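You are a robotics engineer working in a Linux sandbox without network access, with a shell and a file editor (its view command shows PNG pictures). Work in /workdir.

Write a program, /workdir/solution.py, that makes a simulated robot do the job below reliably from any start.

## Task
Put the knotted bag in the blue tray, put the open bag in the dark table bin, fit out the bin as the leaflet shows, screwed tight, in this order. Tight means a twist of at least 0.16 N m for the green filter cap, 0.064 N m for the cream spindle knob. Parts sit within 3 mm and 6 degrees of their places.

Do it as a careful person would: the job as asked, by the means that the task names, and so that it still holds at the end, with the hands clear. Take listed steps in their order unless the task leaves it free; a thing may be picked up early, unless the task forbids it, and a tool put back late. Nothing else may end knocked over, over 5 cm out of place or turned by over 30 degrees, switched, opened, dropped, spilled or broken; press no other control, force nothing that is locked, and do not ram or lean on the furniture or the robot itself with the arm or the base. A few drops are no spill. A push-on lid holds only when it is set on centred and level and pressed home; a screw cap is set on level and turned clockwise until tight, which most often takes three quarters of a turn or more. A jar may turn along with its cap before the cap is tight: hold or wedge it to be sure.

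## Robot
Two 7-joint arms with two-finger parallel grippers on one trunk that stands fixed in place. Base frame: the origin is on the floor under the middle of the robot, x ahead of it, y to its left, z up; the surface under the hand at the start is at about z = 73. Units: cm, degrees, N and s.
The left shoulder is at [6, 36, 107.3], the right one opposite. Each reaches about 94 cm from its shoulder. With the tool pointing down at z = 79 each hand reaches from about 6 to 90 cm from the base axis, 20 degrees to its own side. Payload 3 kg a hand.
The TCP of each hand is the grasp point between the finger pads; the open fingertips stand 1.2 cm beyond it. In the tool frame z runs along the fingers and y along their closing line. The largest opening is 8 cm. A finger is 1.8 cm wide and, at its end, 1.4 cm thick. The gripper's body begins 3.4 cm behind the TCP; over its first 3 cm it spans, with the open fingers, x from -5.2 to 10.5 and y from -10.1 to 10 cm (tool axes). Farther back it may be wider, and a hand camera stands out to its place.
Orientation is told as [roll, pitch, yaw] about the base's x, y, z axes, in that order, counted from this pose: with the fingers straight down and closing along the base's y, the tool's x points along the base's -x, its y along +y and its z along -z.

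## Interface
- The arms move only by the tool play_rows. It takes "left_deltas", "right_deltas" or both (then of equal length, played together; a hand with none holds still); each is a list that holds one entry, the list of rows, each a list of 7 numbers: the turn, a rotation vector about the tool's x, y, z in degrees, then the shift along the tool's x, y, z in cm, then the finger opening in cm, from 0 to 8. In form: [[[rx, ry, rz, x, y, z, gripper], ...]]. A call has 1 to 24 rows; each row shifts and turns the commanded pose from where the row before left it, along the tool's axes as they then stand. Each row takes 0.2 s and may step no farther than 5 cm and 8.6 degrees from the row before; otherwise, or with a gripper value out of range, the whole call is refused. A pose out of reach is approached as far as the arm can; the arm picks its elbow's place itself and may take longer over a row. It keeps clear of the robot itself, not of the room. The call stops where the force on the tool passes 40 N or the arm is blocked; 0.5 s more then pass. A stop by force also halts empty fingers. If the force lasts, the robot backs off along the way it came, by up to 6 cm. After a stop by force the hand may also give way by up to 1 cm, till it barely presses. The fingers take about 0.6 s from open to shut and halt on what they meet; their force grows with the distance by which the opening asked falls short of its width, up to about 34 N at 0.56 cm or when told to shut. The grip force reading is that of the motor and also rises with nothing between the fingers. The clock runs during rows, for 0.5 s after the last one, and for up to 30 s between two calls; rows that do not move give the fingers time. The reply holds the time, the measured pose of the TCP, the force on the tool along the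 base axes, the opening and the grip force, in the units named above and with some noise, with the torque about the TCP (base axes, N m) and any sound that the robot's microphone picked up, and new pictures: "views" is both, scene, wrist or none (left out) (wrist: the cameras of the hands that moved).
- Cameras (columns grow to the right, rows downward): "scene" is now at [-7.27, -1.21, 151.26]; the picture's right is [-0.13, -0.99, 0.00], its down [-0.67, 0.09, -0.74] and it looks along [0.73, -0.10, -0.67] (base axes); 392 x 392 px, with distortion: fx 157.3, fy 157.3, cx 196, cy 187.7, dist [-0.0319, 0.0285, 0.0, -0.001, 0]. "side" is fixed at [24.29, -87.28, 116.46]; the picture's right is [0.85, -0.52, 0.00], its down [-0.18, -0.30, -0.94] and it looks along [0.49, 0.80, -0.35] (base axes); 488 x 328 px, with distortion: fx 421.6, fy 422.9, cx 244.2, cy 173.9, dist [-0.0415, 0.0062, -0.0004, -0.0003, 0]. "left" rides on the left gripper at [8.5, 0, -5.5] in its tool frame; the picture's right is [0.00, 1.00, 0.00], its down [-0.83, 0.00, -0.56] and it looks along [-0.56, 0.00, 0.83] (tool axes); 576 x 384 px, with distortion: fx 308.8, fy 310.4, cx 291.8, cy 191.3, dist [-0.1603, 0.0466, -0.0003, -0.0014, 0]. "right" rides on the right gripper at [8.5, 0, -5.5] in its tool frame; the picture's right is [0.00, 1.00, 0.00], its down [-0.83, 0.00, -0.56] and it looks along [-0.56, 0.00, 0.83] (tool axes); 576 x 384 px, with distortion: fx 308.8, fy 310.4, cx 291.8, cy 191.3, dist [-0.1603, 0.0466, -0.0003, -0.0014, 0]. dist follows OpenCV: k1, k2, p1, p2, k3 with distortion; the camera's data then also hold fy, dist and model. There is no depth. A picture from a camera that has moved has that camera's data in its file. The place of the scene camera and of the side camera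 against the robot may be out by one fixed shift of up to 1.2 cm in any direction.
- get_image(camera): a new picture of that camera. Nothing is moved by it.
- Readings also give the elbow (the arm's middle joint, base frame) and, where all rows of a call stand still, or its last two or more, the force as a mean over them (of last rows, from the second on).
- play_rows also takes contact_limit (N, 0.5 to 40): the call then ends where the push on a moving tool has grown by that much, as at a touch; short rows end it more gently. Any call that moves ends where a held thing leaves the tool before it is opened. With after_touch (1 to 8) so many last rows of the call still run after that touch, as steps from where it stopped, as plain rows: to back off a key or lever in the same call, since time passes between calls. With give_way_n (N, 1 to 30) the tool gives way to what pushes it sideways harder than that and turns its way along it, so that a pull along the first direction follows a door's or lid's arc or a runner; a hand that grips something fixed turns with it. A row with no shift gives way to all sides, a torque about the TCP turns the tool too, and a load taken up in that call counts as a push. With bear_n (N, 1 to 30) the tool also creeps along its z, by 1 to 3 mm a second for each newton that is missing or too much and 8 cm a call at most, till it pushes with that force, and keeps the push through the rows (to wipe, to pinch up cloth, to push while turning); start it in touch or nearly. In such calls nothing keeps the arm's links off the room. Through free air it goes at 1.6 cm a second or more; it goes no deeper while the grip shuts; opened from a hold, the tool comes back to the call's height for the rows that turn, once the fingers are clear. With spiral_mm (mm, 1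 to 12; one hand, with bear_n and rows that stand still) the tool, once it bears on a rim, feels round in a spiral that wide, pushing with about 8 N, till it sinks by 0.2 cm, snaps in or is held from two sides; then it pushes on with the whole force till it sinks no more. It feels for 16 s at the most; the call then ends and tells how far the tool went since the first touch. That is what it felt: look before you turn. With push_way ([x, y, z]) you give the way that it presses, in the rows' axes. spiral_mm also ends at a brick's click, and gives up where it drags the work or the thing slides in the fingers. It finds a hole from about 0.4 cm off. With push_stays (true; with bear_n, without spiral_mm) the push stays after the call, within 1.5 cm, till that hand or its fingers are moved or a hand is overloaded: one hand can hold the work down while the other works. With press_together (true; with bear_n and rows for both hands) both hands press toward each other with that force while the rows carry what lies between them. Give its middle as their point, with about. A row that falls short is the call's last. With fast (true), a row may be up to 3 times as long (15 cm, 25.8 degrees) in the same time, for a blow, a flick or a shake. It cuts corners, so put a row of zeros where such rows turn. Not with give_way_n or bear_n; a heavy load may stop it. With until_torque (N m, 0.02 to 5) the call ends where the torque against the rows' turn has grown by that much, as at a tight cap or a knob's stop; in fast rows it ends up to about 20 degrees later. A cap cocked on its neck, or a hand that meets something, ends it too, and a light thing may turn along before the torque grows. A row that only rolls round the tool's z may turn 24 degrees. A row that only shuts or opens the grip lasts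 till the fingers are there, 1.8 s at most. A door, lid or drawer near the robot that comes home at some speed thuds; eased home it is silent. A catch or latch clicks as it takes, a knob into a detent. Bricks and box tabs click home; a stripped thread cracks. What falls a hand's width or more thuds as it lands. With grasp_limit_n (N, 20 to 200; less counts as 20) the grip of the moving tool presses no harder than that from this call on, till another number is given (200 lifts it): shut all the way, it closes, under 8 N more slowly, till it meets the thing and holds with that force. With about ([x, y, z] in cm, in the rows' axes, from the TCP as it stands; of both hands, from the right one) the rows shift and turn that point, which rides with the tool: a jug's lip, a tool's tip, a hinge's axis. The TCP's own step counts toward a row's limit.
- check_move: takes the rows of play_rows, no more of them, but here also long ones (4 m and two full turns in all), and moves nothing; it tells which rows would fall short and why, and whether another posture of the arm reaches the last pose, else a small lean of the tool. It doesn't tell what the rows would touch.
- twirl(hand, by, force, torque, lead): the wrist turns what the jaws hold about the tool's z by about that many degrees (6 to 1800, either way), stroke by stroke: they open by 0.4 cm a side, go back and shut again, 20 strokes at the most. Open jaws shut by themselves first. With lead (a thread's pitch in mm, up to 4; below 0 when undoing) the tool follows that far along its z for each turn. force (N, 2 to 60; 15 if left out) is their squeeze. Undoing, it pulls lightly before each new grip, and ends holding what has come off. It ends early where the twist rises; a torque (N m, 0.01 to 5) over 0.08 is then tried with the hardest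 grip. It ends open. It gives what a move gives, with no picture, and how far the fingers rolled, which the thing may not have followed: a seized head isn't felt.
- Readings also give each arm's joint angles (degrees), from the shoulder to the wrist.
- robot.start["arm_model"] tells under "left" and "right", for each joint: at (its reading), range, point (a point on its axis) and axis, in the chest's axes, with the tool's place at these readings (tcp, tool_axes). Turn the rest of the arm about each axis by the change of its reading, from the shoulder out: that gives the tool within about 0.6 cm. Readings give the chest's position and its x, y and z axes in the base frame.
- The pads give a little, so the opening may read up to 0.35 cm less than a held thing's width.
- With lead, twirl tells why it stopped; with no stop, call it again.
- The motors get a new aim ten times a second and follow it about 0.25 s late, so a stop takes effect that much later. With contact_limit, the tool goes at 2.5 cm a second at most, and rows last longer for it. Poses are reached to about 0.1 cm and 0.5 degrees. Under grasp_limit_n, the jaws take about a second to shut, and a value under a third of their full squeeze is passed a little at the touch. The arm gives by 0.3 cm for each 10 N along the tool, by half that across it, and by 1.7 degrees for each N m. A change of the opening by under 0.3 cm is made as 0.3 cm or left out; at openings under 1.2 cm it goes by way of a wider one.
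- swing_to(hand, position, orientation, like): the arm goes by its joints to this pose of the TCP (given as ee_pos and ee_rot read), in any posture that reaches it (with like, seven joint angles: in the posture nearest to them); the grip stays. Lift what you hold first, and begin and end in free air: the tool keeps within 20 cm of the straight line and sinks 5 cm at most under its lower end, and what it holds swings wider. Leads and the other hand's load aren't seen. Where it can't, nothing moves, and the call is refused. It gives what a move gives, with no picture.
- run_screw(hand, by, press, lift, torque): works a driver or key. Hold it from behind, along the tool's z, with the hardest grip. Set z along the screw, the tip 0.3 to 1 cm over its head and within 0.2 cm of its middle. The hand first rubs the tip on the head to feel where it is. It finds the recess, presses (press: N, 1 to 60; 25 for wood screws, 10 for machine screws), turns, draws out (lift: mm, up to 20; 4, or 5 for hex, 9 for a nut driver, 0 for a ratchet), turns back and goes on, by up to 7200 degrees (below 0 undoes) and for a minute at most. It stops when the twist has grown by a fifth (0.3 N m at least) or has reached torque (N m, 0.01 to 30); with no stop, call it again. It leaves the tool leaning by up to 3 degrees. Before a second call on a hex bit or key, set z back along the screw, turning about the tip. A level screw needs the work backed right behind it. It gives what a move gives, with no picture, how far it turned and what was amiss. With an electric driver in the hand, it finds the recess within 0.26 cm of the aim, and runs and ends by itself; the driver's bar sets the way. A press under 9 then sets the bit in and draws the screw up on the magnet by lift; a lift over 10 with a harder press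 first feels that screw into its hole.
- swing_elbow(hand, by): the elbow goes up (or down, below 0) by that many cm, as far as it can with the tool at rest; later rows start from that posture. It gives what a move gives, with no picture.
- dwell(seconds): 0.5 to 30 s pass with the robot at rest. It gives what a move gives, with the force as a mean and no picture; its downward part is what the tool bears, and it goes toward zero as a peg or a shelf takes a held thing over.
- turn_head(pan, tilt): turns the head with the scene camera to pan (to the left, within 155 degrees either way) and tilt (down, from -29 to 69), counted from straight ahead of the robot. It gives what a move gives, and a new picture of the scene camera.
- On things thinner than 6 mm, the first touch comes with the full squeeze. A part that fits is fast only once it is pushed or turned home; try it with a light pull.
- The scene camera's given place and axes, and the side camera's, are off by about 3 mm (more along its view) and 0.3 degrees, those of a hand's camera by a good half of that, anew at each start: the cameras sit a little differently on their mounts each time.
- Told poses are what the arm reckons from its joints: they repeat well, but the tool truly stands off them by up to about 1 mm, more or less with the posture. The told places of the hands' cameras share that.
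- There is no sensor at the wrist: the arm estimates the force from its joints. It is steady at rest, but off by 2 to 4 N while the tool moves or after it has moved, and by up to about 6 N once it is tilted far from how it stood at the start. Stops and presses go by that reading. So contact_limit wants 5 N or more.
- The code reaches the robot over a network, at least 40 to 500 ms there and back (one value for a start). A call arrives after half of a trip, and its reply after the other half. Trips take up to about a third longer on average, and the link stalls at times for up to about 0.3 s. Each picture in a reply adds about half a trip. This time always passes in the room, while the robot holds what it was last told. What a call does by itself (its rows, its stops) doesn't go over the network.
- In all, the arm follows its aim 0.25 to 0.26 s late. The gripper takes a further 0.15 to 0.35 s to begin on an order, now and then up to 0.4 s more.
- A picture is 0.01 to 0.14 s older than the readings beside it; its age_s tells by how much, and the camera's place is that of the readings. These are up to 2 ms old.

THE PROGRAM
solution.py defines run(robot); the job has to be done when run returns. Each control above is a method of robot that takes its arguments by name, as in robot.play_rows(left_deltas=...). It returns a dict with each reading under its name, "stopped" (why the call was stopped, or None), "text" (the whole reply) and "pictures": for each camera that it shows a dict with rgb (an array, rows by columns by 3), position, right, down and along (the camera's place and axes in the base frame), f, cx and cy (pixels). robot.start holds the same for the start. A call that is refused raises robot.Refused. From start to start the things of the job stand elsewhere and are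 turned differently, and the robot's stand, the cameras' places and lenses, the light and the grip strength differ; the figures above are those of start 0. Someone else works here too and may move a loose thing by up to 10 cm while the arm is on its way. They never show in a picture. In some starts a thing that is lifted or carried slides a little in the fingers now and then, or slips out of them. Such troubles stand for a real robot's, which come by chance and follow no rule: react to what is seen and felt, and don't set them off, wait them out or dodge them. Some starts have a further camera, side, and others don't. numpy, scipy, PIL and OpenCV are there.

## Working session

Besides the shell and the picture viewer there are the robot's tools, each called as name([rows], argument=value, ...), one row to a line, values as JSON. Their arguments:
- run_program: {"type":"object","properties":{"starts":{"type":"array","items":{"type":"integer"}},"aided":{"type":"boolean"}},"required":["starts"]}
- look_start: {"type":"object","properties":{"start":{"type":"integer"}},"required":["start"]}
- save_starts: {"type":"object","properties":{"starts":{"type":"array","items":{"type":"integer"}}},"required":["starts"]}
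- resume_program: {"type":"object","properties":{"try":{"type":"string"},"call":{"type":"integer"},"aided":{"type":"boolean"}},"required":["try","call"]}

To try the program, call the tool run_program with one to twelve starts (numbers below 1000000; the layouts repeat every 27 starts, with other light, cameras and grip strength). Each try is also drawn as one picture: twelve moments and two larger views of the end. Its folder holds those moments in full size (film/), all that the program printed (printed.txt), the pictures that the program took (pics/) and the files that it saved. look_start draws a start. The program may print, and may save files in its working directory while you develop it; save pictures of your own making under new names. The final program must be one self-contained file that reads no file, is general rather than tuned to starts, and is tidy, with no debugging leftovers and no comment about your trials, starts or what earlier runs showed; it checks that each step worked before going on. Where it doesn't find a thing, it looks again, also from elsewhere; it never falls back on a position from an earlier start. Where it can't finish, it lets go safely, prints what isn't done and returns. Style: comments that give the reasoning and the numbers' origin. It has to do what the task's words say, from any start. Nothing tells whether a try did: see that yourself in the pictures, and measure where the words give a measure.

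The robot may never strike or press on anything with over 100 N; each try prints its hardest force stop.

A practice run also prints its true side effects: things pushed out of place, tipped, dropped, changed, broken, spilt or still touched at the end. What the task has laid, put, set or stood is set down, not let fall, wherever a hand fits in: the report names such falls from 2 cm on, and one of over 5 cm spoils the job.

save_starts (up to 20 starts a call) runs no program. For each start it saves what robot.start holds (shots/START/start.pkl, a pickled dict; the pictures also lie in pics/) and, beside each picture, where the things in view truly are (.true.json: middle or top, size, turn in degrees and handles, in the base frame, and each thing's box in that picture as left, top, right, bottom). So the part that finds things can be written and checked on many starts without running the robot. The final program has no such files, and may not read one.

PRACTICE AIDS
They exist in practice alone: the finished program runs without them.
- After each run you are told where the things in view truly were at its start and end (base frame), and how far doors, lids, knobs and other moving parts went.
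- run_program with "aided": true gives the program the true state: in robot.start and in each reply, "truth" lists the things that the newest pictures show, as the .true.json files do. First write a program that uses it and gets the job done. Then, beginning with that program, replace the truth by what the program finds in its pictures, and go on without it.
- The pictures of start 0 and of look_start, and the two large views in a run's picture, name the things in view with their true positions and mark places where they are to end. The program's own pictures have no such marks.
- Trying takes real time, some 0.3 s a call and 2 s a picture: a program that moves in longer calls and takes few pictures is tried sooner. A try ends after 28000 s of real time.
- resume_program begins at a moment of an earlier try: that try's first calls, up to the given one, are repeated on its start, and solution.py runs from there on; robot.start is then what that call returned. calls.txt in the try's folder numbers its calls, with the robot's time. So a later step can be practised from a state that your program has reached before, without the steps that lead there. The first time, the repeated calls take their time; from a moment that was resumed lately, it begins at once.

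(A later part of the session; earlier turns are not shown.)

```bash
cd /workdir && ls && cmp solution.py dev/final_candidate.py && echo same && wc -l solution.py src/*.py && ls runs | tail -30 && cat dev/hook.py && cat dev/build.sh
```

```text
dev
pics
runs
shots
solution.py
src
start0
v
same
  1730 solution.py
    22 src/00_head.py
   230 src/10_motion.py
   297 src/20_things.py
   246 src/30_vision.py
   180 src/40_scene.py
   230 src/50_plan.py
   525 src/60_job.py
  3460 total
039_start269
040_start210
041_start210
042_start210
043_start178
044_start178
045_start324
045_start325
045_start326
045_start329
045_start330
045_start332
045_start333
045_start335
045_start336
045_start338
045_start339
045_start342
046_start343
046_start347
046_start348
046_start354
046_start355
046_start358
046_start361
046_start364
046_start368
046_start372
046_start373
046_start377


# ======== development only
import pickle, time, traceback, builtins
np.set_printoptions(precision=2, suppress=True, linewidth=250)
_LOG = open('log.txt', 'w'); _REC = []; _J = []; _S = {'truth': [], 'n': 0, 'clock': 0, 'last': {}}
def log(*a): builtins.print(f"[{_S['n']} {_S['clock']:.0f}s]", *a, file=_LOG, flush=True)
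_NAMES = {'knotted bag':'knotted bag','open bag':'open bag','rim ring':'green rim ring','lid':'cream bin lid','filter':'charcoal filter','bag roll':'small bag roll','brush':'round wooden brush','scent bottle':'small scent bottle','filter cap':'green filter cap','spindle knob':'cream spindle knob','tray':'blue tray','bin':'dark table bin'}
def _true(thing, pos=None, raw=False):
    pos = thing.pos if pos is None else pos
    if pos is None: return ''
    c = []
    for t in _S['truth']:
        if t['name'] == _NAMES[thing.name] and 'centre' in t:
            p = np.array([*t['centre'][:2], t['foot_top_z'][0] if 'foot_top_z' in t else t.get('top_z', 0) - 10.9])
            if thing.kind.slab: p = p - turn(UP, t['yaw'] + 90) @ [*thing.kind.slab[4], 0]
            c.append((np.linalg.norm(p - pos), p, t))
    if not c: return ''
    _, p, t = min(c, key=lambda x: x[0])
    if raw: return p, t
    return f"ERR {pos - p} yaw {t.get('yaw')} tilt {t.get('tilt', '')}"
class _Spy:
    def __init__(s, r): s.r = r; s.start = r.start; s.Refused = r.Refused
    def __getattr__(s, name):
        def call(**k):
            r = getattr(s.r, name)(**k); _S['n'] += 1; _S['clock'] = r.get('clock', _S['clock'])
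            h = k.get('hand') or ('left' if 'left_deltas' in k else 'right'); rows = k.get(h + '_deltas', [[]])[0]
            extra = [l for l in r['text'].split('\n') if not l.startswith(('left_', 'right_', 'chest', 'head', 'clock', 'left joints', 'right joints', 'picture', 'stops so far')) and l.strip()]
            extra = ['TOUCH' if 'changed by as much as was asked' in l and 'force' in l else l for l in extra]
            o = {a: b for a, b in k.items() if 'deltas' not in a}
            if r.get('truth'): _S['truth'] = r['truth']
            a = _S['job'].arm
            q = a.held is not None and not a.held.seated and h == a.side and _true(a.held, a.load.pos - a.pos + r[h + '_ee_pos'], True)
            if q:
                ro, pi, ya = r[h + '_ee_rot']; rel = (np.array(q[1]['centre']) - r[h + '_ee_pos']) @ tool_axes(ya, pi, ro)
                if _S.get('rel') is None: _S['rel'] = rel
                if np.linalg.norm(rel - _S['rel']) > (.8 if a.held.kind in BAGS else .25):
                    log('SLIDE', a.held.name, rel - _S['rel'], 'pitch', pi, 'tilt', q[1].get('tilt'), 'at', np.array(q[1]['centre']), 'Fz', r[h + '_ft_force'][2]); _S['rel'] = rel
            elif a.held is None:
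                _S['rel'] = None
                if 'grasp_limit_n' in k and _S.get('step') is not None and rows[0][6] == 0:
                    q = _true(_S['parts'][_S['step']], None, True); ro, pi, ya = r[h + '_ee_rot']
                    if q: _S['rel'] = (np.array(q[1]['centre']) - r[h + '_ee_pos']) @ tool_axes(ya, pi, ro)
            o.pop('push_way', None); _J.append((_S['n'], h, r[h + '_ee_pos'], r[h + '_ee_rot'], r[h + '_joint angles'], r[h + '_elbow']))
            log('    .', h[0], len(rows), np.array(r[h + '_ee_pos']), np.array(r[h + '_ee_rot']), 'F', np.array(r[h + '_ft_force']), 'T', r[h + '_wrist_torque'], 'w', r[h + '_gripper_width'], *[f'{a[:7]}={b}' for a, b in o.items()], *extra)
            return r
        return call
def _wrap(owner, name, after=None, before=None):
    f = owner[name] if isinstance(owner, dict) else getattr(owner, name)
    def g(*a, **k):
        try: before and before(*a, **k)
        except Exception as e: log('HOOK', name, repr(e))
        t0 = time.process_time(); r = f(*a, **k); _S['dt'] = time.process_time() - t0
        try: after and after(r, *a, **k)
        except Exception as e: log('HOOK', name, repr(e))
        return r
    if isinstance(owner, dict): owner[name] = g
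    else: setattr(owner, name, g)
def _rec(v, a):
    sc = _S['job'].scene
    _REC.append(dict(n=_S['n'], side=a.side, pic=a.picture, pos=a.pos, axes=a.axes, width=a.width, mount=a.mount, hue=a.board_hue, truth=_S['truth'],
                     held=a.held and (a.held.name, a.held_pos.copy(), a.held_axis.copy()), step=_S.get('step'),
                     scene=[(t.name, t.pos, t.axes, t.rests_on and sc.things.index(t.rests_on)) for t in sc.things]))
_wrap(Arm, 'look', _rec)
_wrap(globals(), 'calibrate_camera', lambda r, a: log('calib', a.side, a.mount - CAMERA_MOUNT, r, a.board_hue))
_wrap(globals(), 'fit_edges', lambda r, *a, **k: _S.update(found=r[2]))
def _logfit(r, s, t, v, pos, *a, **k):
    if _S.get('quiet'): return
    q = _true(t, r[1], True); m = t.placed(r[1], r[2]).middle
    e = '' if not q else f"ERR {(r[1] - q[0]) if t.kind.slab or t.kind in BAGS or not q[1].get('tilt') else m - q[1]['centre']} tilt {q[1].get('tilt')}"
    log('  fit', t.name, len(v), f"merit {r[0]:.2f} edges {r[3]:.2f}", r[1], 'd', r[1] - pos, *(['axis', r[2][:, 2]] if r[2][2, 2] < .9999 else []), e)
_wrap(Scene, 'fit', _logfit)
_wrap(Scene, 'best_fit', lambda *a: (_S.update(quiet=0), _logfit(*a)), lambda *a: _S.update(quiet=1))
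_wrap(Scene, 'search', lambda r, s, t, v, *a, **k: log(" search", t.name, r, k, f"{_S['dt']:.1f}s"))
_wrap(Scene, 'make_out', lambda r, s, t, v, *a: (_S.update(quiet=0), log(' make_out', t.name, len(v), *a, *[(round(f.merit, 2), f.pos, f.axes[:, 2]) for f in r[:2]], f"{_S['dt']:.1f}s", r and _true(t, r[0].pos))), lambda *a: _S.update(quiet=1))
_wrap(Job, 'choose_grip', lambda r, j, p: log(' grip', p.name, r and (r.arm.side, round(float(r.cost), 2), r.opening, r.arm.angles(p.axes @ r.axes).round(), r.pitch, r.yaw and float(r.yaw)), f"{_S['dt']:.1f}s"))
def _held(r, a, v):
    q = _true(a.held, a.load.pos, True)
    log('  held', a.held.name, 'd', r[0] - a.held_pos, f"tilt {np.degrees(np.cross(a.held_axis, r[1])[1]):.1f}", *(('TRUE d', (q[0] - a.load.pos) @ a.axes, q[1].get('tilt')) if q else ()))
_wrap(globals(), 'fit_load', _held)
_wrap(Job, 'fit', before=lambda j, p: (log('STEP', p.name), _S.update(step=_S['parts'].index(p))))
_wrap(Job, 'stroke', lambda r, j, p, *a, **k: k.get('pieces') and log('  torques', p.name, p.turned, list(r[0])))
_wrap(Job, 'insert', lambda r, j, y: log('  inserted', j.arm.held.name, 'off', j.arm.load.pos - j.arm.held.home, 'feels', _S['feel']), before=lambda *a: _S.update(feel=0))
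_wrap(Arm, 'feel', before=lambda *a, **k: _S.update(feel=_S.get('feel', 0) + 1))
for _n in ('survey', 'hunt', 'sight_seat', 'screw', 'recover', 'set_aside', 'draw_nearer'):
    _wrap(Job, _n, before=lambda *a, _n=_n, **k: log(' ' + _n, *[x.name for x in a if isinstance(x, Thing)]))
_wrap(Job, 'let_go', before=lambda *a, **k: log(' leave '))
_wrap(Trouble, '__init__', before=lambda s, *a: log('TROUBLE', *a))
_wrap(Job, '__init__', lambda _, j, r: _S.update(job=j, parts=list(j.scene.parts)))
_run = run
def run(robot):
    try:
        _run(_Spy(robot))
    except BaseException:
        log(traceback.format_exc()[-900:]); builtins.print("CRASH")
    finally:
        log('END cpu', round(time.process_time()))
        pickle.dump(dict(start={k: v for k, v in robot.start.items() if k != 'pictures'}, rec=_REC, joints=_J), open('views.pkl', 'wb'))
#!/bin/sh
# build.sh [dev files...]
cd /workdir; cat src/*.py "$@" > solution.py; python -c "import ast;ast.parse(open('/workdir/solution.py').read())"; python dev/lint.py; wc -l solution.py
```

```bash
cd /workdir && cat src/00_head.py src/10_motion.py
```

```text
"""Change the bag of a table bin and fit the bin out as its leaflet shows.

Order of work: knotted bag into the tray, open bag into the bin, then the leaflet's steps: rim
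ring, lid, charcoal filter, filter cap (screwed), two bag rolls, two spindle knobs (screwed),
brush and scent bottle.

Every thing has a small model (outline and colours). It is found by colour in pictures of the
hand cameras and pinned down by fitting the model's edges. The same models are the obstacles
from which each grip, each carrying height and each screwing stroke is chosen.

Units are cm, degrees, N and N m; places are in the robot's base frame unless said otherwise.
"""

import collections
import copy
import functools
import itertools

import cv2
import numpy as np
from scipy.ndimage import grey_opening, maximum_filter
from scipy.spatial.transform import Rotation

# ------------------------------------------------------------------ the arms

TOOL_DOWN = np.diag([-1.0, 1.0, -1.0])      # the tool's axes at roll = pitch = yaw = 0
UP = np.array([0.0, 0.0, 1.0])
WRIST_BACK, WRIST_ASIDE = 20.7, 8.8         # wrist centre from the TCP (arm_model)
REACH = 71.1                                # shoulder to wrist centre; the straight arm gives 71.9
CAMERA_MOUNT = np.array([8.5, 0.0, -5.5])   # a hand camera's nominal place in the tool's frame
LINK_RADIUS = 5.5
GIVE = 0.047                                # cm that the arm yields for each N of a push down
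ROWS_PER_CALL = 24


class Trouble(Exception):
    """A step went wrong; it may be tried anew after a fresh look."""


class Stuck(Exception):
    """The working hand can't leave its place without doing harm."""


def unit(v):
    return v / (np.linalg.norm(v, axis=-1, keepdims=True) + 1e-12)


def square_to(axis, v):
    """The direction nearest to v that is square to the axis."""
    return unit(v - axis * (v * axis).sum(axis=-1, keepdims=True))


def turn(axis, degrees):
    return Rotation.from_rotvec(np.asarray(axis) * degrees, degrees=True).as_matrix()


def tool_axes(yaw, pitch=0.0, roll=0.0):
    """Below zero, pitch leans the hand back to its camera's side, about the closing line."""
    angles = np.stack(np.broadcast_arrays(roll, pitch, yaw), axis=-1)
    return Rotation.from_euler("xyz", angles, degrees=True).as_matrix() @ TOOL_DOWN


def swing(a, b):
    """The shortest rotation that takes direction a to direction b."""
    normal = np.cross(a, b) + [0.0, 1e-9, 0.0]      # the small part settles the way where they are opposed
    size = np.linalg.norm(normal)
    return turn(normal / size, np.degrees(np.arctan2(size, np.dot(a, b))))


def angle_between(a, b):
    return np.degrees(Rotation.from_matrix(a.T @ b).magnitude())


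class Arm:
    """One arm: its readings, and moves to poses in the base frame."""

    def __init__(self, robot, side):
        self.robot, self.side = robot, side
        self.outward = 1.0 if side == "left" else -1.0
        start = robot.start
        self.shoulder = np.add(start["chest position"], start["arm_model"][side]["point"][0])
        self.opening = min(8.0, start[side + "_gripper_width"])
        self.held = None            # the part in the fingers,
        self.held_pos = None        # its foot and
        self.held_axis = None       # its axis, in the tool's frame
        self.held_width = 0.0       # the jaws read less than this only if it is gone
        self.mount = CAMERA_MOUNT
        self.board_hue = np.zeros(2)    # as its camera renders it
        self._read(start)

    def _read(self, reply):
        roll, pitch, yaw = reply[self.side + "_ee_rot"]
        self.axes = tool_axes(yaw, pitch, roll)
        self.pos = np.array(reply[self.side + "_ee_pos"], float)
        self.force = np.array(reply[self.side + "_ft_force"], float)
        self.torque = np.array(reply[self.side + "_wrist_torque"], float)
        self.width = reply[self.side + "_gripper_width"]
        self.stopped = reply["stopped"]
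        self.picture = reply.get("pictures", {}).get(self.side)

    def angles(self, axes):
        """Yaw, pitch and roll, the yaw counted within the turn that the last joint allows."""
        roll, pitch, yaw = Rotation.from_matrix(axes @ TOOL_DOWN).as_euler("xyz", degrees=True)
        middle = -60.0 * self.outward
        return np.array([(yaw - middle + 180.0) % 360.0 - 180.0 + middle, pitch, roll])

    def posture(self, pos, axes, swayed=False):
        """For one pose or many: wrist centre, the way from it up the forearm, the last joint's angle.

        The elbow is straight up or, if swayed, leans aside as the hand does; the arm picks a place between.
        """
        along = axes[..., 2]
        elbow = [0.0, 0.1 * self.outward, 0.0] - along if swayed else UP
        top = pos - WRIST_BACK * along
        forearm = unit(self.shoulder - top)
        for _ in range(2):
            aside = square_to(along, forearm)
            wrist = top + WRIST_ASIDE * aside
            span = np.linalg.norm(self.shoulder - wrist, axis=-1, keepdims=True)
            line = (self.shoulder - wrist) / span
            # Triangle of upper arm (32.7) and forearm (39.3), whose roll axis is 12 degrees steeper.
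            rise = np.arccos(np.clip((span ** 2 + 39.3 ** 2 - 32.7 ** 2) / (2 * span * 39.3), -1, 1)) + 0.21
            forearm = np.cos(rise) * line + np.sin(rise) * square_to(line, elbow)
        x, y, _ = np.einsum("...i,...ij->j...", aside, axes)
        joint = np.degrees(np.arctan2(self.outward * y, x))
        return wrist, forearm, (joint + 225.0) % 360.0 - 225.0

    def spare_reach(self, pos, axes):
        """How far the arm, or its wrist, is from being stretched (cm); below 0 where it can't take the pose."""
        wrist, forearm, joint = self.posture(pos, axes)
        in_range = (-190.0 < joint) & (joint < 100.0)       # the last joint's, less 19 degrees at each end
        bend = WRIST_BACK * ((forearm * axes[..., 2]).sum(axis=-1) + 0.96)      # a straight wrist would flip over
        return np.where(in_range, np.minimum(REACH - np.linalg.norm(self.shoulder - wrist, axis=-1), bend), -1.0)

    def path(self, start, goal, step):
        """Poses on the straight line from start to goal, one for each row."""
        a, b = self.angles(start[1]), self.angles(goal[1])
        count = int(max(1, np.ceil(np.linalg.norm(goal[0] - start[0]) / step), np.ceil(np.abs(b - a).sum() / 7.5)))
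        return [(start[0] + (goal[0] - start[0]) * k / count, tool_axes(*(a + (b - a) * k / count)))
                for k in range(1, count + 1)]

    def drawn_in(self, pos, axes):
        """The pose, shifted toward the shoulder as far as it is out of reach."""
        inward = self.shoulder - self.posture(pos, axes)[0]
        return pos + unit(inward * [1, 1, 0]) * max(np.linalg.norm(inward) - REACH, 0.0), axes

    def play(self, poses, **options):
        """Step through poses, counted from the measured one. True if no call was stopped."""
        pos, axes, rows = self.pos, self.axes, []
        for new_pos, new_axes in poses:
            spin = Rotation.from_matrix(axes.T @ new_axes).as_rotvec(degrees=True)
            rows.append([float(v) for v in (*spin, *((new_pos - pos) @ axes), self.opening)])
            pos, axes = new_pos, new_axes
        for first in range(0, len(rows), ROWS_PER_CALL):
            chunk = {self.side + "_deltas": [rows[first:first + ROWS_PER_CALL]]}
            try:
                self._read(self.robot.play_rows(**chunk, **options))
            except self.robot.Refused as refusal:
                raise Trouble(f"a move was refused ({refusal})") from refusal
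            if self.held and (self.width < self.held_width or "left the tool" in (self.stopped or "")):
                lost, self.held = self.held, None
                raise Trouble(f"the {lost.name} left the fingers")
            if self.stopped:
                return False
        return True

    def move(self, *goals, step=3.0):
        """Go through free air by way of the goals. The arm lags by a row, so it gets one at each corner."""
        poses = [(self.pos, self.axes)]
        for goal in goals:
            poses += self.path(poses[-1], goal, step) + [goal]
        if not self.play([self.drawn_in(*pose) for pose in poses[1:-2]] + poses[-1:]):
            raise Trouble(f"the {self.side} hand was stopped on its way ({self.stopped})")
        if np.linalg.norm(self.pos - poses[-1][0]) > 0.5:
            self.settle(*poses[-1], within=0.2)

    def settle(self, pos, axes, within=0.04):
        """Joint friction leaves about 1 mm; asking again for what is missing works that off."""
        for _ in range(5):
            there = np.linalg.norm((pos - self.pos) * [1, 1, 0.4]) < within and angle_between(self.axes, axes) < 0.5
            resisted = self.force @ unit(pos - self.pos) < -9.0
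            if there or resisted or not self.play(self.path((self.pos, self.axes), (pos, axes), 2.0)):
                break
        if np.linalg.norm(pos - self.pos) > 0.5:
            raise Trouble(f"the {self.side} hand does not get to its place")

    def feel(self, shift, limit=6.0, step=0.25):
        """Shift slowly until something is touched. True if it was."""
        poses = self.path((self.pos, self.axes), (self.pos + shift, self.axes), step)
        return not self.play(poses, contact_limit=limit)

    def shift(self, shift, step=1.0):
        return self.play(self.path((self.pos, self.axes), (self.pos + shift, self.axes), step))

    def pressing(self, force):
        """The options for play that keep the hand pushing down with that force, if any."""
        return {"bear_n": force, "push_way": [float(v) for v in -self.axes[2]]} if force else {}

    def jaws(self, opening, squeeze=200):
        self.opening = float(opening)
        self.play([(self.pos, self.axes)], grasp_limit_n=squeeze)

    def close_on(self, part, widths, squeeze=200):
        self.jaws(0.0, squeeze)
        if not widths[0] < self.width < widths[1]:
            raise Trouble(f"the jaws closed to {self.width:.1f} cm on the {part.name}")
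        self.held, self.held_width = part, widths[0]

    def look(self):
        self.play([(self.pos, self.axes)], views="wrist")
        return View(self.picture, self)

    def links(self, pos, axes):
        """Middles of balls of LINK_RADIUS that cover the wrist and the forearm, which bulges inward."""
        balls = [pos - WRIST_BACK * axes[..., 2]]
        for swayed in (False, True):
            wrist, forearm, _ = self.posture(pos, axes, swayed)
            inward = self.outward * unit(np.cross(forearm, axes[..., 2]))
            balls += [wrist + bulge * inward + up * forearm
                      for bulge, up in ((0, 0), (3.7, 0), (7.5, 0), (7.5, 8), (3.7, 16), (0, 24))]
        return np.stack(balls, axis=-2)

    @property
    def load(self):
        """The held part, where it is now."""
        return self.held.placed(self.pos + self.axes @ self.held_pos, swing(UP, self.axes @ self.held_axis))

    def pose_for(self, foot, yaw):
        """The tool's pose that has the held part upright with its foot at that point."""
        axes = tool_axes(yaw)
        axes = swing(axes @ self.held_axis, UP) @ axes
        return foot - axes @ self.held_pos, axes


@functools.lru_cache(maxsize=None)
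def hand_points(opening):
    """Points on the hand's lower surface in the tool's frame: (fingers, the rest).

    The sizes are those of the robot's description and of pictures of one hand taken by the other.
    """
    fingers = [(x, side * (opening / 2 + y), z) for side in (-1, 1) for x in (-0.95, 0.0, 0.95)
               for y, z in ((0.0, 1.2), (1.4, 1.2), (1.4, -0.6), (2.0, -1.4), (2.6, -2.2))]
    body = [(x * half_x, y, z) for z, half_x, half_y in ((-3.4, 2.0, 9.8), (-4.8, 2.3, 10.3), (-7.0, 2.7, 10.4),
                                                         (-10.3, 3.2, 10.4))
            for x in (-1, 0, 1) for y in np.linspace(-half_y, half_y, 15)]
    back_box = [(x, y, z) for x in (-3.3, -5.3) for y in (-1.6, 0.0, 1.6) for z in (-4.6, -5.8, -7.0, -8.3)]
    camera = [(x, y, z) for x, z in ((4.0, -8.6), (5.7, -7.8), (7.3, -6.4), (8.4, -5.6), (9.5, -4.9), (10.9, -7.0))
              for y in (-1.4, 0.0, 1.4)]
    flange = [(4.6 * np.cos(a), 4.6 * np.sin(a), z) for z in (-10.5, -14.0, -18.0)
              for a in np.linspace(0, 2 * np.pi, 12, endpoint=False)]
    handle = [(-d, side * d, -11.0) for d in (5.0, 7.2) for side in (-1, 1)]
    return np.array(fingers), np.array(body + back_box + camera + flange + handle)
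```

```bash
cd /workdir && sed -n 1,270p src/60_job.py
```

```text
# ------------------------------------------------------------------- the job

ATTEMPTS = 5


class Job:
    def __init__(self, robot):
        self.scene = Scene()
        self.arms = [Arm(robot, "left"), Arm(robot, "right")]
        self.arm = self.arms[0]     # the one at work

    # ---- getting about

    def travel(self, arm, pos, axes):
        """Up as far as is needed, across, and down to the pose."""
        corners = plan_way_in(self.scene, arm) if arm.held else []
        start, goal = corners[-1] if corners else (arm.pos, arm.axes), (pos, axes)
        height = max(crossing_height(self.scene, arm, start, goal), min(start[0][2], pos[2]))
        corners += [(np.r_[end[:2], height], turned) for end, turned in (start, goal) if height > end[2] + 0.2]
        arm.move(*corners, goal, step=2.5 if arm.held else 3.5)

    def descend(self, pos, axes, may_touch=0.0):
        """Go the last stretch slowly, ready to stop. Within may_touch of the end, a touch is no trouble."""
        arm = self.arm
        free = arm.play(arm.path((arm.pos, arm.axes), (pos, axes), 0.5), contact_limit=8.0)
        if not free and np.linalg.norm(pos - arm.pos) > may_touch:
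            raise Trouble(f"the {arm.side} hand met something on its way down")

    def park(self, arm):
        place = np.array([45.0, 47.0 * arm.outward, 105.0])
        if np.linalg.norm(arm.pos - place) > 3:
            self.travel(arm, place, tool_axes(0))

    def use(self, arm):
        """Let this arm work, with the other one out of its way."""
        self.park(next(other for other in self.arms if other is not arm))
        self.arm = arm

    # ---- finding things

    def look(self, arm):
        """Take a picture, and notice in it whether a held part has slid in the fingers."""
        view = arm.look()
        if arm.held and arm.held.kind not in BAGS:
            arm.held_pos, arm.held_axis = fit_load(arm, view)
        view.in_hand = [arm.load] if arm.held else []
        return view

    def lookouts(self):
        """Bring both cameras to one place after another high over the board, and yield their views."""
        for x, aside, z, pitch in ((62, 22, 116, 15), (68, 33, 112, 8), (56, 16, 108, 5), (52, 42, 112, 10)):
            middle = 0.0 if self.scene.bin.pos is None else np.clip(self.scene.bin.pos[1] - 5.5, -12, 12)
            # The hand that has farther to go inward waits for the other to make room.
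            for arm in sorted(self.arms, key=lambda arm: (arm.pos[1] - middle) * arm.outward):
                axes = tool_axes(0, pitch)
                arm.opening = arm.opening if arm.held else 8.0
                self.travel(arm, np.array([x, middle + aside * arm.outward, z]) - axes @ CAMERA_MOUNT, axes)
                if not arm.board_hue.any():
                    calibrate_camera(arm)
            yield [self.look(arm) for arm in self.arms]

    def survey(self, wanted, views=()):
        """Find things from above, from two places and more if need be; then look closely for the rest."""
        views, missing = list(views), list(wanted)
        for count, pair in enumerate(self.lookouts()):
            views += pair
            if count and not (missing := [thing for thing in missing if not self.find(thing, views)]):
                break
        for thing in missing:
            if thing.host is None:
                raise Trouble(f"the {thing.name} is not to be seen")
            self.hunt(thing, views, [] if thing.pos is None else [thing.middle])
        return views

    def find(self, thing, views):
        """Find a thing in these views, where it was or standing elsewhere."""
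        scene = self.scene
        if thing is scene.knotted_bag and scene.bin.pos is not None and scene.find_in_bin(views):
            return True
        return scene.search(thing, views) if thing.pos is None else scene.follow(thing, views, or_search=True)

    def close_views(self, spot, least_height):
        """Two pictures of a spot from different sides, as near as the room allows."""
        scene, views = self.scene, []
        self.use(self.arms[int(spot[1] < scene.bin.pos[1] + 2.0)])
        arm = self.arm
        arm.opening = 8.0
        yaws, heights, pitches = (grid.ravel() for grid in np.meshgrid(
            yaws_of(arm)[::3], least_height + np.arange(0.0, 20.0, 4.0), (-10.0, 10.0)))
        axes = tool_axes(yaws, pitches)
        # The spot is to lie 22 degrees off the tool's axis: in the picture and clear of the fingers.
        sight = axes @ [-0.37, 0.0, 0.93]
        eyes = spot + sight * ((heights + 5.5) / sight[:, 2])[:, None]
        pos = eyes - axes @ CAMERA_MOUNT
        blocked = gaps(np.linspace(spot + 1.5 * UP, eyes, 12), scene.besides()).min(axis=0) < 0
        costs = (risk(arm, pos - 2.0 * UP, axes, 8.0, scene.besides(), ()) + 0.05 * heights + 3.0 * blocked
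                 + np.where(arm.spare_reach(pos, axes) < 0.5, np.inf, 0.0))
        for _ in range(2):
            best = (costs + 0.002 * np.abs(yaws - arm.angles(arm.axes)[0])).argmin()
            if np.isfinite(costs[best]):
                self.travel(arm, pos[best], axes[best])
                views.append(arm.look())
                costs = costs + 2.0 * (np.cos(np.radians(yaws - yaws[best])) > 0.3)
        return views

    def hunt(self, part, views, spots):
        """Go and look for a part that may have fallen, at these spots and where these views suggest it.

        False if it isn't found; its last known place is then still kept clear.
        """
        scene, kind, visited, best = self.scene, part.kind, [], Fit(0.15, part.pos, part.axes, 0.0)
        part.pos = part.rests_on = None
        due = all(earlier.seated for earlier in scene.parts[:scene.parts.index(part)])
        suspects = [(fit.merit, part.placed(fit.pos, fit.axes).middle) for fit in scene.make_out(part, views)]
        for _, spot in sorted(suspects + [(0.25, spot) for spot in spots], key=lambda suspect: -suspect[0]):
            if best.merit < 0.35 and len(visited) < 5 and all(np.linalg.norm(spot - other) > 4.0 for other in visited):
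                visited.append(spot)
                if close := self.close_views(spot, max(kind.height, 2 * kind.radius, 5.0) + 4.0):
                    if due and np.linalg.norm(spot - part.home) < 10.0 and scene.find_in_seat(part, close):
                        return True
                    best = max([best, *scene.make_out(part, close, spot)], key=lambda fit: fit.merit)
        part.pos, part.axes = best.pos, best.axes
        part.askew = kind is RING or part.tilt > 4
        if best.edges and not part.askew:
            part.pos, part.axes = part.middle - kind.height / 2 * UP, np.eye(3)
        return best.edges > 0

    def notice_changes(self, view, *known):
        """Find the loose parts anew that are in this view no longer where they were. True if there are any."""
        changed = False
        for thing in self.scene.besides(*known):
            if thing.host and not thing.rests_on and not thing.askew:
                before = thing.pos
                score, share = self.scene.colour_score(thing, [view], thing.pos, thing.axes)
                if share > 0.7 and score < 0.3 and self.find(thing, [view]):
                    changed |= np.linalg.norm(thing.pos - before) > 1.0
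        return changed

    # ---- taking a part

    def arms_for(self, part):
        """Both arms, first the one on the side of the bin where the part and its seat are."""
        on_left = part.pos[1] + part.home[1] > 2 * self.scene.bin.pos[1]
        return self.arms if on_left else self.arms[::-1]

    def choose_grip(self, part):
        """A grip that takes the part to its seat, else one from which it can be set down better."""
        part.last_seen = part.middle
        planners = [plan_grip] * bool(part.tilt < 35) + [plan_rescue]
        return next((grip for planner, arm in itertools.product(planners, self.arms_for(part))
                     if (grip := planner(self.scene, arm, part))), None)

    def pin_down(self, part, views):
        """See exactly where the part is. True if that is about where it was thought to be."""
        scene, before = self.scene, part.placed(part.pos, part.axes)
        if part is scene.knotted_bag and part.rests_on is scene.bin:
            seen = scene.follow(scene.bin, views[-1:]) and scene.find_in_bin(views[:1])
        elif scene.colour_score(part, views[-1:], part.pos, part.axes)[1] < 0.25:
            return True     # a neighbour hides it; the jaws will tell whether it is there
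        else:
            seen = scene.follow(part, views[-1:], or_search=True)
            if seen and len(views) > 1 and np.linalg.norm(part.pos - before.pos) < 0.7:
                scene.follow(part, views, 0.4)
        if not seen:
            raise Trouble(f"the {part.name} is no longer where it was")
        return np.linalg.norm(part.middle - before.middle) < 1.0 and angle_between(part.axes, before.axes) < 10

    def draw_nearer(self, lid, spot, way, axes):
        """Slide the lid toward the robot with the fingertips on its near side."""
        arm = self.arm
        arm.opening = 8.0
        self.travel(arm, lid.pos + spot + 12.0 * UP, axes)
        if self.pin_down(lid, [arm.look()]):
            arm.opening = 0.0
            self.descend(lid.pos + spot + 0.8 * UP, axes)
            if not arm.feel(-1.6 * UP):
                raise Trouble(f"the fingertips do not meet the {lid.name}")
            arm.shift(-7.0 * GIVE * UP)
            arm.shift(way, step=0.5)
            arm.shift((2.0 + 7.0 * GIVE) * UP)
            lid.pos = lid.pos + way

    def come_down_on(self, part, grip):
        """Bring the open jaws round the part, looking twice on the way. False if it has moved meanwhile."""
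        arm, kind = self.arm, part.kind

        def pose(lift):
            way = part.axes[:, 2] if part.tilt < 35 else UP
            return part.at(*grip.pos) + min(lift, 4.0) * way + max(lift - 4.0, 0.0) * UP, part.axes @ grip.axes

        arm.opening = 8.0
        self.travel(arm, *pose(max(8.0, BOARD_Z + 13.0 - pose(0.0)[0][2])))
        views = [arm.look()]
        if not self.pin_down(part, views) or self.notice_changes(views[0], part):
            return False
        arm.opening = grip.opening
        self.descend(*pose(1.0 + (kind.height - kind.grip if part.tilt < 35 else kind.radius + 1.3)))
        if not self.pin_down(part, views + [arm.look()]):
            return False
        self.descend(*pose(0.0))
        arm.settle(*pose(0.0), within=0.08)
        return True

    def take(self, part):
        """Grip the part. Returns the grip."""
        scene, kind = self.scene, part.kind
        for _ in range(8):
            grip = self.choose_grip(part)
            hard = kind is LID and part.tilt < 4 and (grip is None or grip.cost > 0.8)
            if hard and (drag := plan_drag(scene, self.arms_for(part)[0], part)):
                self.use(self.arms_for(part)[0])
                self.draw_nearer(part, *drag[1:])
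                continue
            if grip is None:
                raise Trouble(f"no grip on the {part.name} is free and in reach")
            self.use(grip.arm)
            if self.come_down_on(part, grip):
                break
        else:
            raise Trouble(f"the {part.name} is never where it was last seen")
        arm = self.arm
        arm.close_on(part, grip.widths)
        # The jaws centre the part and set it square between them.
        arm.held_pos, axis = (part.pos - arm.pos) @ arm.axes, part.axes[:, 2] @ arm.axes
        arm.held_pos[1] = -grip.pos @ grip.axes[:, 1]
        arm.held_axis = unit(axis * ([0, 1, 0] if abs(axis[1]) > 0.7 else [1, 0, 1]))
        if not part.seated:
            part.pos = part.rests_on = None
        return grip

    # ---- setting a part down

    def let_go(self, by=1.0):
        self.arm.held = None
        self.arm.jaws(min(self.arm.width + by, 8.0))

    def free_spot(self, foot, axis):
        """The tool's pose for leaving the held part on the board, given its foot and axis in the tool's frame."""
        arm = self.arm
        plan = plan_set_down(self.scene, arm, arm.held, foot, axis, arm.width + 1.0)
        if plan is None:
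            raise Trouble(f"there is no room to set the {arm.held.name} down")
        return plan[1:]

    def lay_flat(self):
        """Stand a ring that hangs from the pinch on its far edge, and lower the pinch about that edge."""
        arm, side = self.arm, np.sign(self.arm.held_axis[1])
        flat = np.array([0.0, side * RING.grip_radius, RING.height]), -UP
        pos, axes = self.free_spot(*flat)
        across = 1.8 * RING.grip_radius * side * axes[:, 1]
        self.travel(arm, pos + across + (2 * RING.radius + 2.0) * UP, axes)
        arm.feel(-6.0 * UP)
        # The push keeps the edge from sliding along. If the ring leaves the pinch early, it falls the right way up.
        arm.play(arm.path((arm.pos, axes), (arm.pos - across, axes), 0.25), **arm.pressing(9.0))
        arm.feel((pos[2] - 0.7 - arm.pos[2]) * UP, step=0.5)
        arm.held_pos, arm.held_axis = flat

    def set_aside(self):
        """Set the held part on a free spot of the board, upright if the grip allows it."""
        arm, part = self.arm, self.arm.held
        self.look(arm)
        if part.kind is RING and abs(arm.held_axis[1]) > 0.7:
            self.lay_flat()
        else:
            pos, axes = self.free_spot(arm.held_pos, arm.held_axis)
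            self.travel(arm, pos + 3.0 * UP, axes)
            arm.feel(-4.4 * UP)
        load = arm.load
```

```bash
cd /workdir && sed -n 271,525p src/60_job.py
```

```text
        self.let_go()
        part.pos, part.axes = load.pos, load.axes
        arm.move((arm.pos + (part.kind.radius + 4.0) * UP, arm.axes), step=1.5)
        # It drops onto the face that is nearest to level.
        axis = load.axes[:, 2]
        axis = unit(axis * [1, 1, 0]) if abs(axis[2]) < 0.7 else UP if axis[2] > 0 or part.kind in REVERSIBLE else -UP
        height = part.kind.height / 2
        part.pos = np.r_[load.middle[:2], BOARD_Z + (height if axis[2] else part.kind.radius)] - height * axis
        part.axes, part.askew = swing(UP, axis), bool(axis[2] < 1)

    def sight_seat(self, yaw):
        """Hover with the part short of its seat and then over it, and pin the seat down.

        Returns how far above the seat the rim is on which the part would land if it missed.
        """
        scene, arm, part = self.scene, self.arm, self.arm.held
        kind, host = part.kind, part.host
        stack = [thing for thing in scene.besides() if thing.base is host.base]
        rim = floor_under(part.home, stack, kind.radius) - part.home[2]
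        # Set back from the camera, the part doesn't hide the seat; one held by its wall is aside anyway.
        for share in (0.0,) if kind.grip_radius or kind in BAGS else (1.0, 0.5, 0.0):
            back = share * min(kind.radius, 3.0) * tool_axes(yaw)[:, 0]
            foot = part.home + (rim + 3.0) * UP - 1.3 * back
            pos, axes = arm.pose_for(foot, yaw)
            if (risk(arm, pos[None], axes[None], arm.width, scene.besides(), ())[0] < 0.6
                    and gaps(foot + kind.hull, scene.besides()).min() > 0.3):
                break
        for _ in range(4):
            before, views = part.home, []
            for offset in ((rim + 5.0) * UP - back, (rim + 1.2) * UP):
                pose = arm.pose_for(part.home + offset, yaw)
                if views:
                    self.descend(*pose)
                else:
                    self.travel(arm, *pose)
                views.append(self.look(arm))
                if arm.load.tilt > 60:
                    raise Trouble(f"the {part.name} has swung down in the fingers")
                if not scene.follow(host, views, 1.0 / len(views)) or np.linalg.norm(part.home - before) > 0.9:
                    self.survey([host.base])
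                    break
            else:
                return rim
        raise Trouble(f"the {host.name} is never where it was last seen")

    def insert(self, yaw):
        """Lower the part into its seat. Where it lands on the rim, try again a little to each side.

        The seats have about a millimetre of play, and the bin would slide if the part were rubbed about on it.
        """
        arm, part = self.arm, self.arm.held
        rim = self.sight_seat(yaw)
        tries = np.vstack([lathe((radius, rim + 0.35), np.linspace(0, 2 * np.pi, count, endpoint=False))
                           for radius, count in ((0.0, 1), (0.11, 6), (0.22, 11), (0.33, 16))])
        for offset in tries:
            arm.settle(*arm.pose_for(part.home + offset, yaw))
            arm.feel(-(rim + 1.0) * UP)
            if arm.load.pos[2] - part.home[2] < rim - 0.3:
                arm.feel(-(arm.load.pos[2] - part.home[2] + 1.4) * UP, limit=12.0)
                if arm.load.pos[2] - part.home[2] < 0.3:
                    return
            arm.shift((part.home[2] + offset[2] - arm.load.pos[2]) * UP, step=0.5)
        raise Trouble(f"the {part.name} does not go into its seat")

    def lower_bag(self, yaw):
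        arm, bag = self.arm, self.arm.held
        if bag.kind is KNOTTED_BAG:
            rim = self.sight_seat(yaw)
            arm.feel(-(rim + 2.2) * UP)
            if abs(arm.load.pos[2] - bag.home[2]) > 2.0:
                raise Trouble(f"the {bag.name} does not reach the floor of the {bag.host.name}")
            return
        # The open bag hangs a little toward the pinch. The fingers widen upward, so at the end the
        # pinch goes inward to pass the rim; the film yields.
        side = np.sign(arm.held_pos[1])
        arm.held_pos[1] = 4.4 * side
        self.sight_seat(yaw)
        for pinch, height in ((4.4, 4.5), (3.0, 0.2)):
            arm.held_pos[1] = pinch * side
            self.descend(*arm.pose_for(bag.home + height * UP, yaw), may_touch=1.5)

    # ---- screwing

    def stroke(self, part, by, press, shut=True, pieces=1):
        """Turn the hand clockwise about the part's axis. Returns torques and openings after each piece of the way."""
        arm, thread, readings = self.arm, THREADS[part.kind], []
        options = arm.pressing(press)
        if shut and not arm.held:
            arm.close_on(part, part.kind.widths, thread.squeeze)
        angles = np.linspace(0, by / pieces, int(by / pieces / 8.0) + 2)[1:]
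        for piece in range(pieces):
            lever = (arm.pos - part.pos) * [1, 1, 0]
            poses = [(arm.pos - lever + turn(UP, -a) @ lever, turn(UP, -a) @ arm.axes) for a in angles]
            rest = [(arm.pos, arm.axes)] * (3 if press and not piece else 0)     # time for the push to build up
            if not arm.play(rest + poses, **options):
                raise Trouble(f"the hand was stopped while turning the {part.name} ({arm.stopped})")
            readings.append((arm.torque[2], arm.width))
        if press:
            arm.shift(press * GIVE * UP)
        return np.transpose(readings)

    def work_loose(self, cap):
        """Free the fingers from the cap. Wrung hard, it can cling to one pad and would take the lid along."""
        arm, press = self.arm, THREADS[CAP].press
        axes, low = arm.axes, cap.home[2] + 1.0     # free fingers sink this far beside the cap
        self.let_go(by=0.6)
        for line in (0, 1) * 5:
            arm.feel(min(low - arm.pos[2], 0.0) * UP, limit=12.0)
            if arm.pos[2] < low + 0.3:
                return
            # Rock the hand under a push, across the pad and along it by turns. Then let the lid's weight
            # pull, lifting it by less than its skirt is deep.
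            pos, leans = arm.pos, 8.0 * np.sin(np.linspace(0, 2 * np.pi, 44))
            rock = [(pos, turn(axes[:, line], lean) @ axes) for lean in leans]
            arm.play(rock[:1] * 4 + rock, **arm.pressing(press))
            arm.shift(press * GIVE * UP)
            arm.settle(pos + 0.5 * UP, axes, within=0.1)
        raise Stuck(f"the {cap.name} clings to a finger of the {arm.side} hand")

    def screw(self, part, pitch):
        """Run the part down its thread, stroke by stroke. True once it bears the twist that the task asks."""
        scene, arm, thread = self.scene, self.arm, THREADS[part.kind]
        first, last = longest_stroke(arm, seat_risks(scene, arm, part, pitch))
        scene.move(part, arm.load.pos, np.eye(3))      # the fingers know its place better than the camera

        def go_back():
            arm.held, arm.opening = None, part.kind.widths[1] + 0.7
            here = arm.pos, arm.axes
            arm.play([here] + arm.path(here, grip_pose(part.kind, part.home, UP, first, pitch), 1.0))

        proofs = 0
        for count in itertools.count(1):
            if first <= last or part.turned > thread.length + 720:
                part.turned = 0.0
                return False
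            go_back()
            if count % 8 == 0:
                # Short strokes can walk the loose bin along the pads, and the faster the farther it is off.
                fit = scene.fit(part, [arm.look()], part.home, np.eye(3), 0.7)
                if fit.edges > 0.5 and np.linalg.norm(fit.pos - part.home) > 0.15:
                    scene.move(part, part.pos + fit.pos - part.home, np.eye(3))
                    go_back()
            # A light push starts the thread.
            self.stroke(part, first - last, thread.press if part.kind is CAP or part.turned < 120 else 0.0)
            part.turned += first - last
            if part.turned > thread.length:
                # The torque reading has an offset that changes with the posture, so the same slow turn
                # is made with open and with shut jaws. The pads slip over the part in jerks; the peaks count.
                way = min(first - last, 30.0)
                go_back()
                idle, _ = self.stroke(part, way, 0.0, shut=False, pieces=6)
                go_back()
                loaded, widths = self.stroke(part, way, thread.press * (part.kind is CAP), pieces=6)
                part.turned += way
                excess = np.mean(np.sort(loaded)[-3:] - np.sort(idle)[-3:]) - thread.twist
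                # That reading is only good to 0.1 N m. The knob gives a second sign: where it stands still,
                # its corners force the slipping jaws apart, and the pads slip at over twice its twist.
                proofs += excess > 0.1 or part.kind is KNOB and np.ptp(widths) > 0.07
                if proofs == 2 or excess > 0.2:     # one faint sign may be chance
                    return True

    # ---- the steps

    def fit(self, part):
        """Bring one part to its seat, fasten it, and see that it is there."""
        scene, screwed = self.scene, part.kind in THREADS
        if part.seated and not screwed:
            return
        for _ in range(5):
            grip = self.take(part)
            if grip.yaw is not None:
                break
            self.set_aside()
        else:
            raise Trouble(f"the {part.name} can't be stood up")
        arm = self.arm
        if part.kind in BAGS:
            self.lower_bag(grip.yaw)
        elif not part.seated:
            self.insert(grip.yaw)
        part.pos, part.axes, part.rests_on = part.home, np.eye(3), part.host
        if screwed:
            tight = self.screw(part, grip.pitch)
            if part.kind is CAP:
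                self.work_loose(part)
            if not tight:
                raise Trouble(f"the {part.name} does not get tight")
        self.let_go(by=4.0 if part.kind is KNOTTED_BAG else 1.0)
        arm.shift(4.0 * UP)
        arm.opening = 8.0
        arm.move((arm.pos + 4.0 * UP, arm.axes))
        views = [arm.look()]
        if not (scene.find_in_seat(part, views) or scene.follow(part.base, views) and scene.find_in_seat(part, views)):
            raise Trouble(f"the {part.name} does not show in its place")

    def free_hand(self):
        """Get the working hand empty and clear, without dropping anything."""
        arm = self.arm
        if arm.held and not arm.held.seated:
            return self.set_aside()
        if arm.force[2] > 8.0:
            arm.shift(arm.force[2] * GIVE * UP)
        self.let_go()
        arm.shift(np.clip(104.0 - arm.pos[2], 0.0, 10.0) * UP, step=1.5)

    def recover(self, part):
        """After a trouble, find out anew where everything is."""
        scene = self.scene
        self.free_hand()
        under_hand = np.r_[self.arm.pos[:2], floor_under(self.arm.pos, scene.besides())]
        spot = under_hand if part.pos is None else part.middle
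        views = self.survey([thing for thing in scene.things if thing is not part and not thing.seated])
        if not (part is scene.knotted_bag and scene.find_in_bin(views) or self.hunt(part, views, [spot, part.home])):
            raise Trouble(f"the {part.name} is not to be seen")

    def run(self):
        """Do the steps in order. Returns the parts that are not done."""
        parts = self.scene.parts
        try:
            self.survey(self.scene.things)
        except Trouble as trouble:
            print(f"Cannot begin: {trouble}.")
            return parts
        for index, part in enumerate(parts):
            for attempt in range(ATTEMPTS):
                try:
                    if attempt or part.pos is None:
                        self.recover(part)
                    self.fit(part)
                    break
                except Trouble as trouble:
                    print(f"Trouble with the {part.name}: {trouble}.")
                except Stuck as stuck:
                    print(f"Cannot go on: {stuck}.")
                    self.arms.remove(self.arm)      # it stays where it is, open
                    return parts[index:]
            else:
                return parts[index:]
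        return []

    def withdraw(self):
        try:
            if self.arm.held:
                self.free_hand()
            for arm in self.arms:
                self.park(arm)
        except Trouble as trouble:
            print(f"Could not withdraw: {trouble}.")


def run(robot):
    job = Job(robot)
    left_over = job.run()
    job.withdraw()
    print("Not done: " + ", ".join(part.name for part in left_over) if left_over else "All parts are in place.")
```

```bash
cd /workdir && ls runs/046_start373 runs/046_start355; cat runs/046_start373/printed.txt; wc -l runs/046_start373/calls.txt runs/046_start355/calls.txt; head -5 runs/046_start373/calls.txt; grep -l "passed its limit" runs/*/log.txt | tail -20; grep -h "passed its limit" runs/03*/log.txt runs/04*/log.txt | cut -c1-330 | tail -20
```

```text
runs/046_start355:
calls.txt
film
film.png
pics
printed.txt
solution.py

runs/046_start373:
calls.txt
film
film.png
pics
printed.txt
solution.py
All parts are in place.
  590 runs/046_start373/calls.txt
  637 runs/046_start355/calls.txt
 1227 total
1 1.6 s play_rows
2 2.5 s play_rows
3 4.7 s play_rows
4 5.6 s play_rows
5 6.6 s play_rows
runs/019_start0/log.txt
runs/023_start102/log.txt
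runs/043_start178/log.txt
[3 301s]     . r 24 [73.68  3.85 94.  ] [  0.3   0.1 117.5] F [-4.1 -0.6  3.3] T [0.22, 0.01, -0.12] w 5.38 bear_n=28.0 right hand out of reach, approached as far as the arm can: row 17 (row 17: the arm is stretched; short by 0.0 cm and 2.0 degrees) stopped in row 17 (right hand): the force on the tool passed its limit at 52 N (
[8 309s]     . r 24 [73.33  3.64 91.95] [ -0.7   8.  118. ] F [-0.6 -0.5  2.3] T [0.05, -0.06, 0.03] w 5.42 bear_n=28.0 stopped in row 13 (right hand): the force on the tool passed its limit at 57 N (the readings are from after the stop); the commanded pose is now the measured one
```

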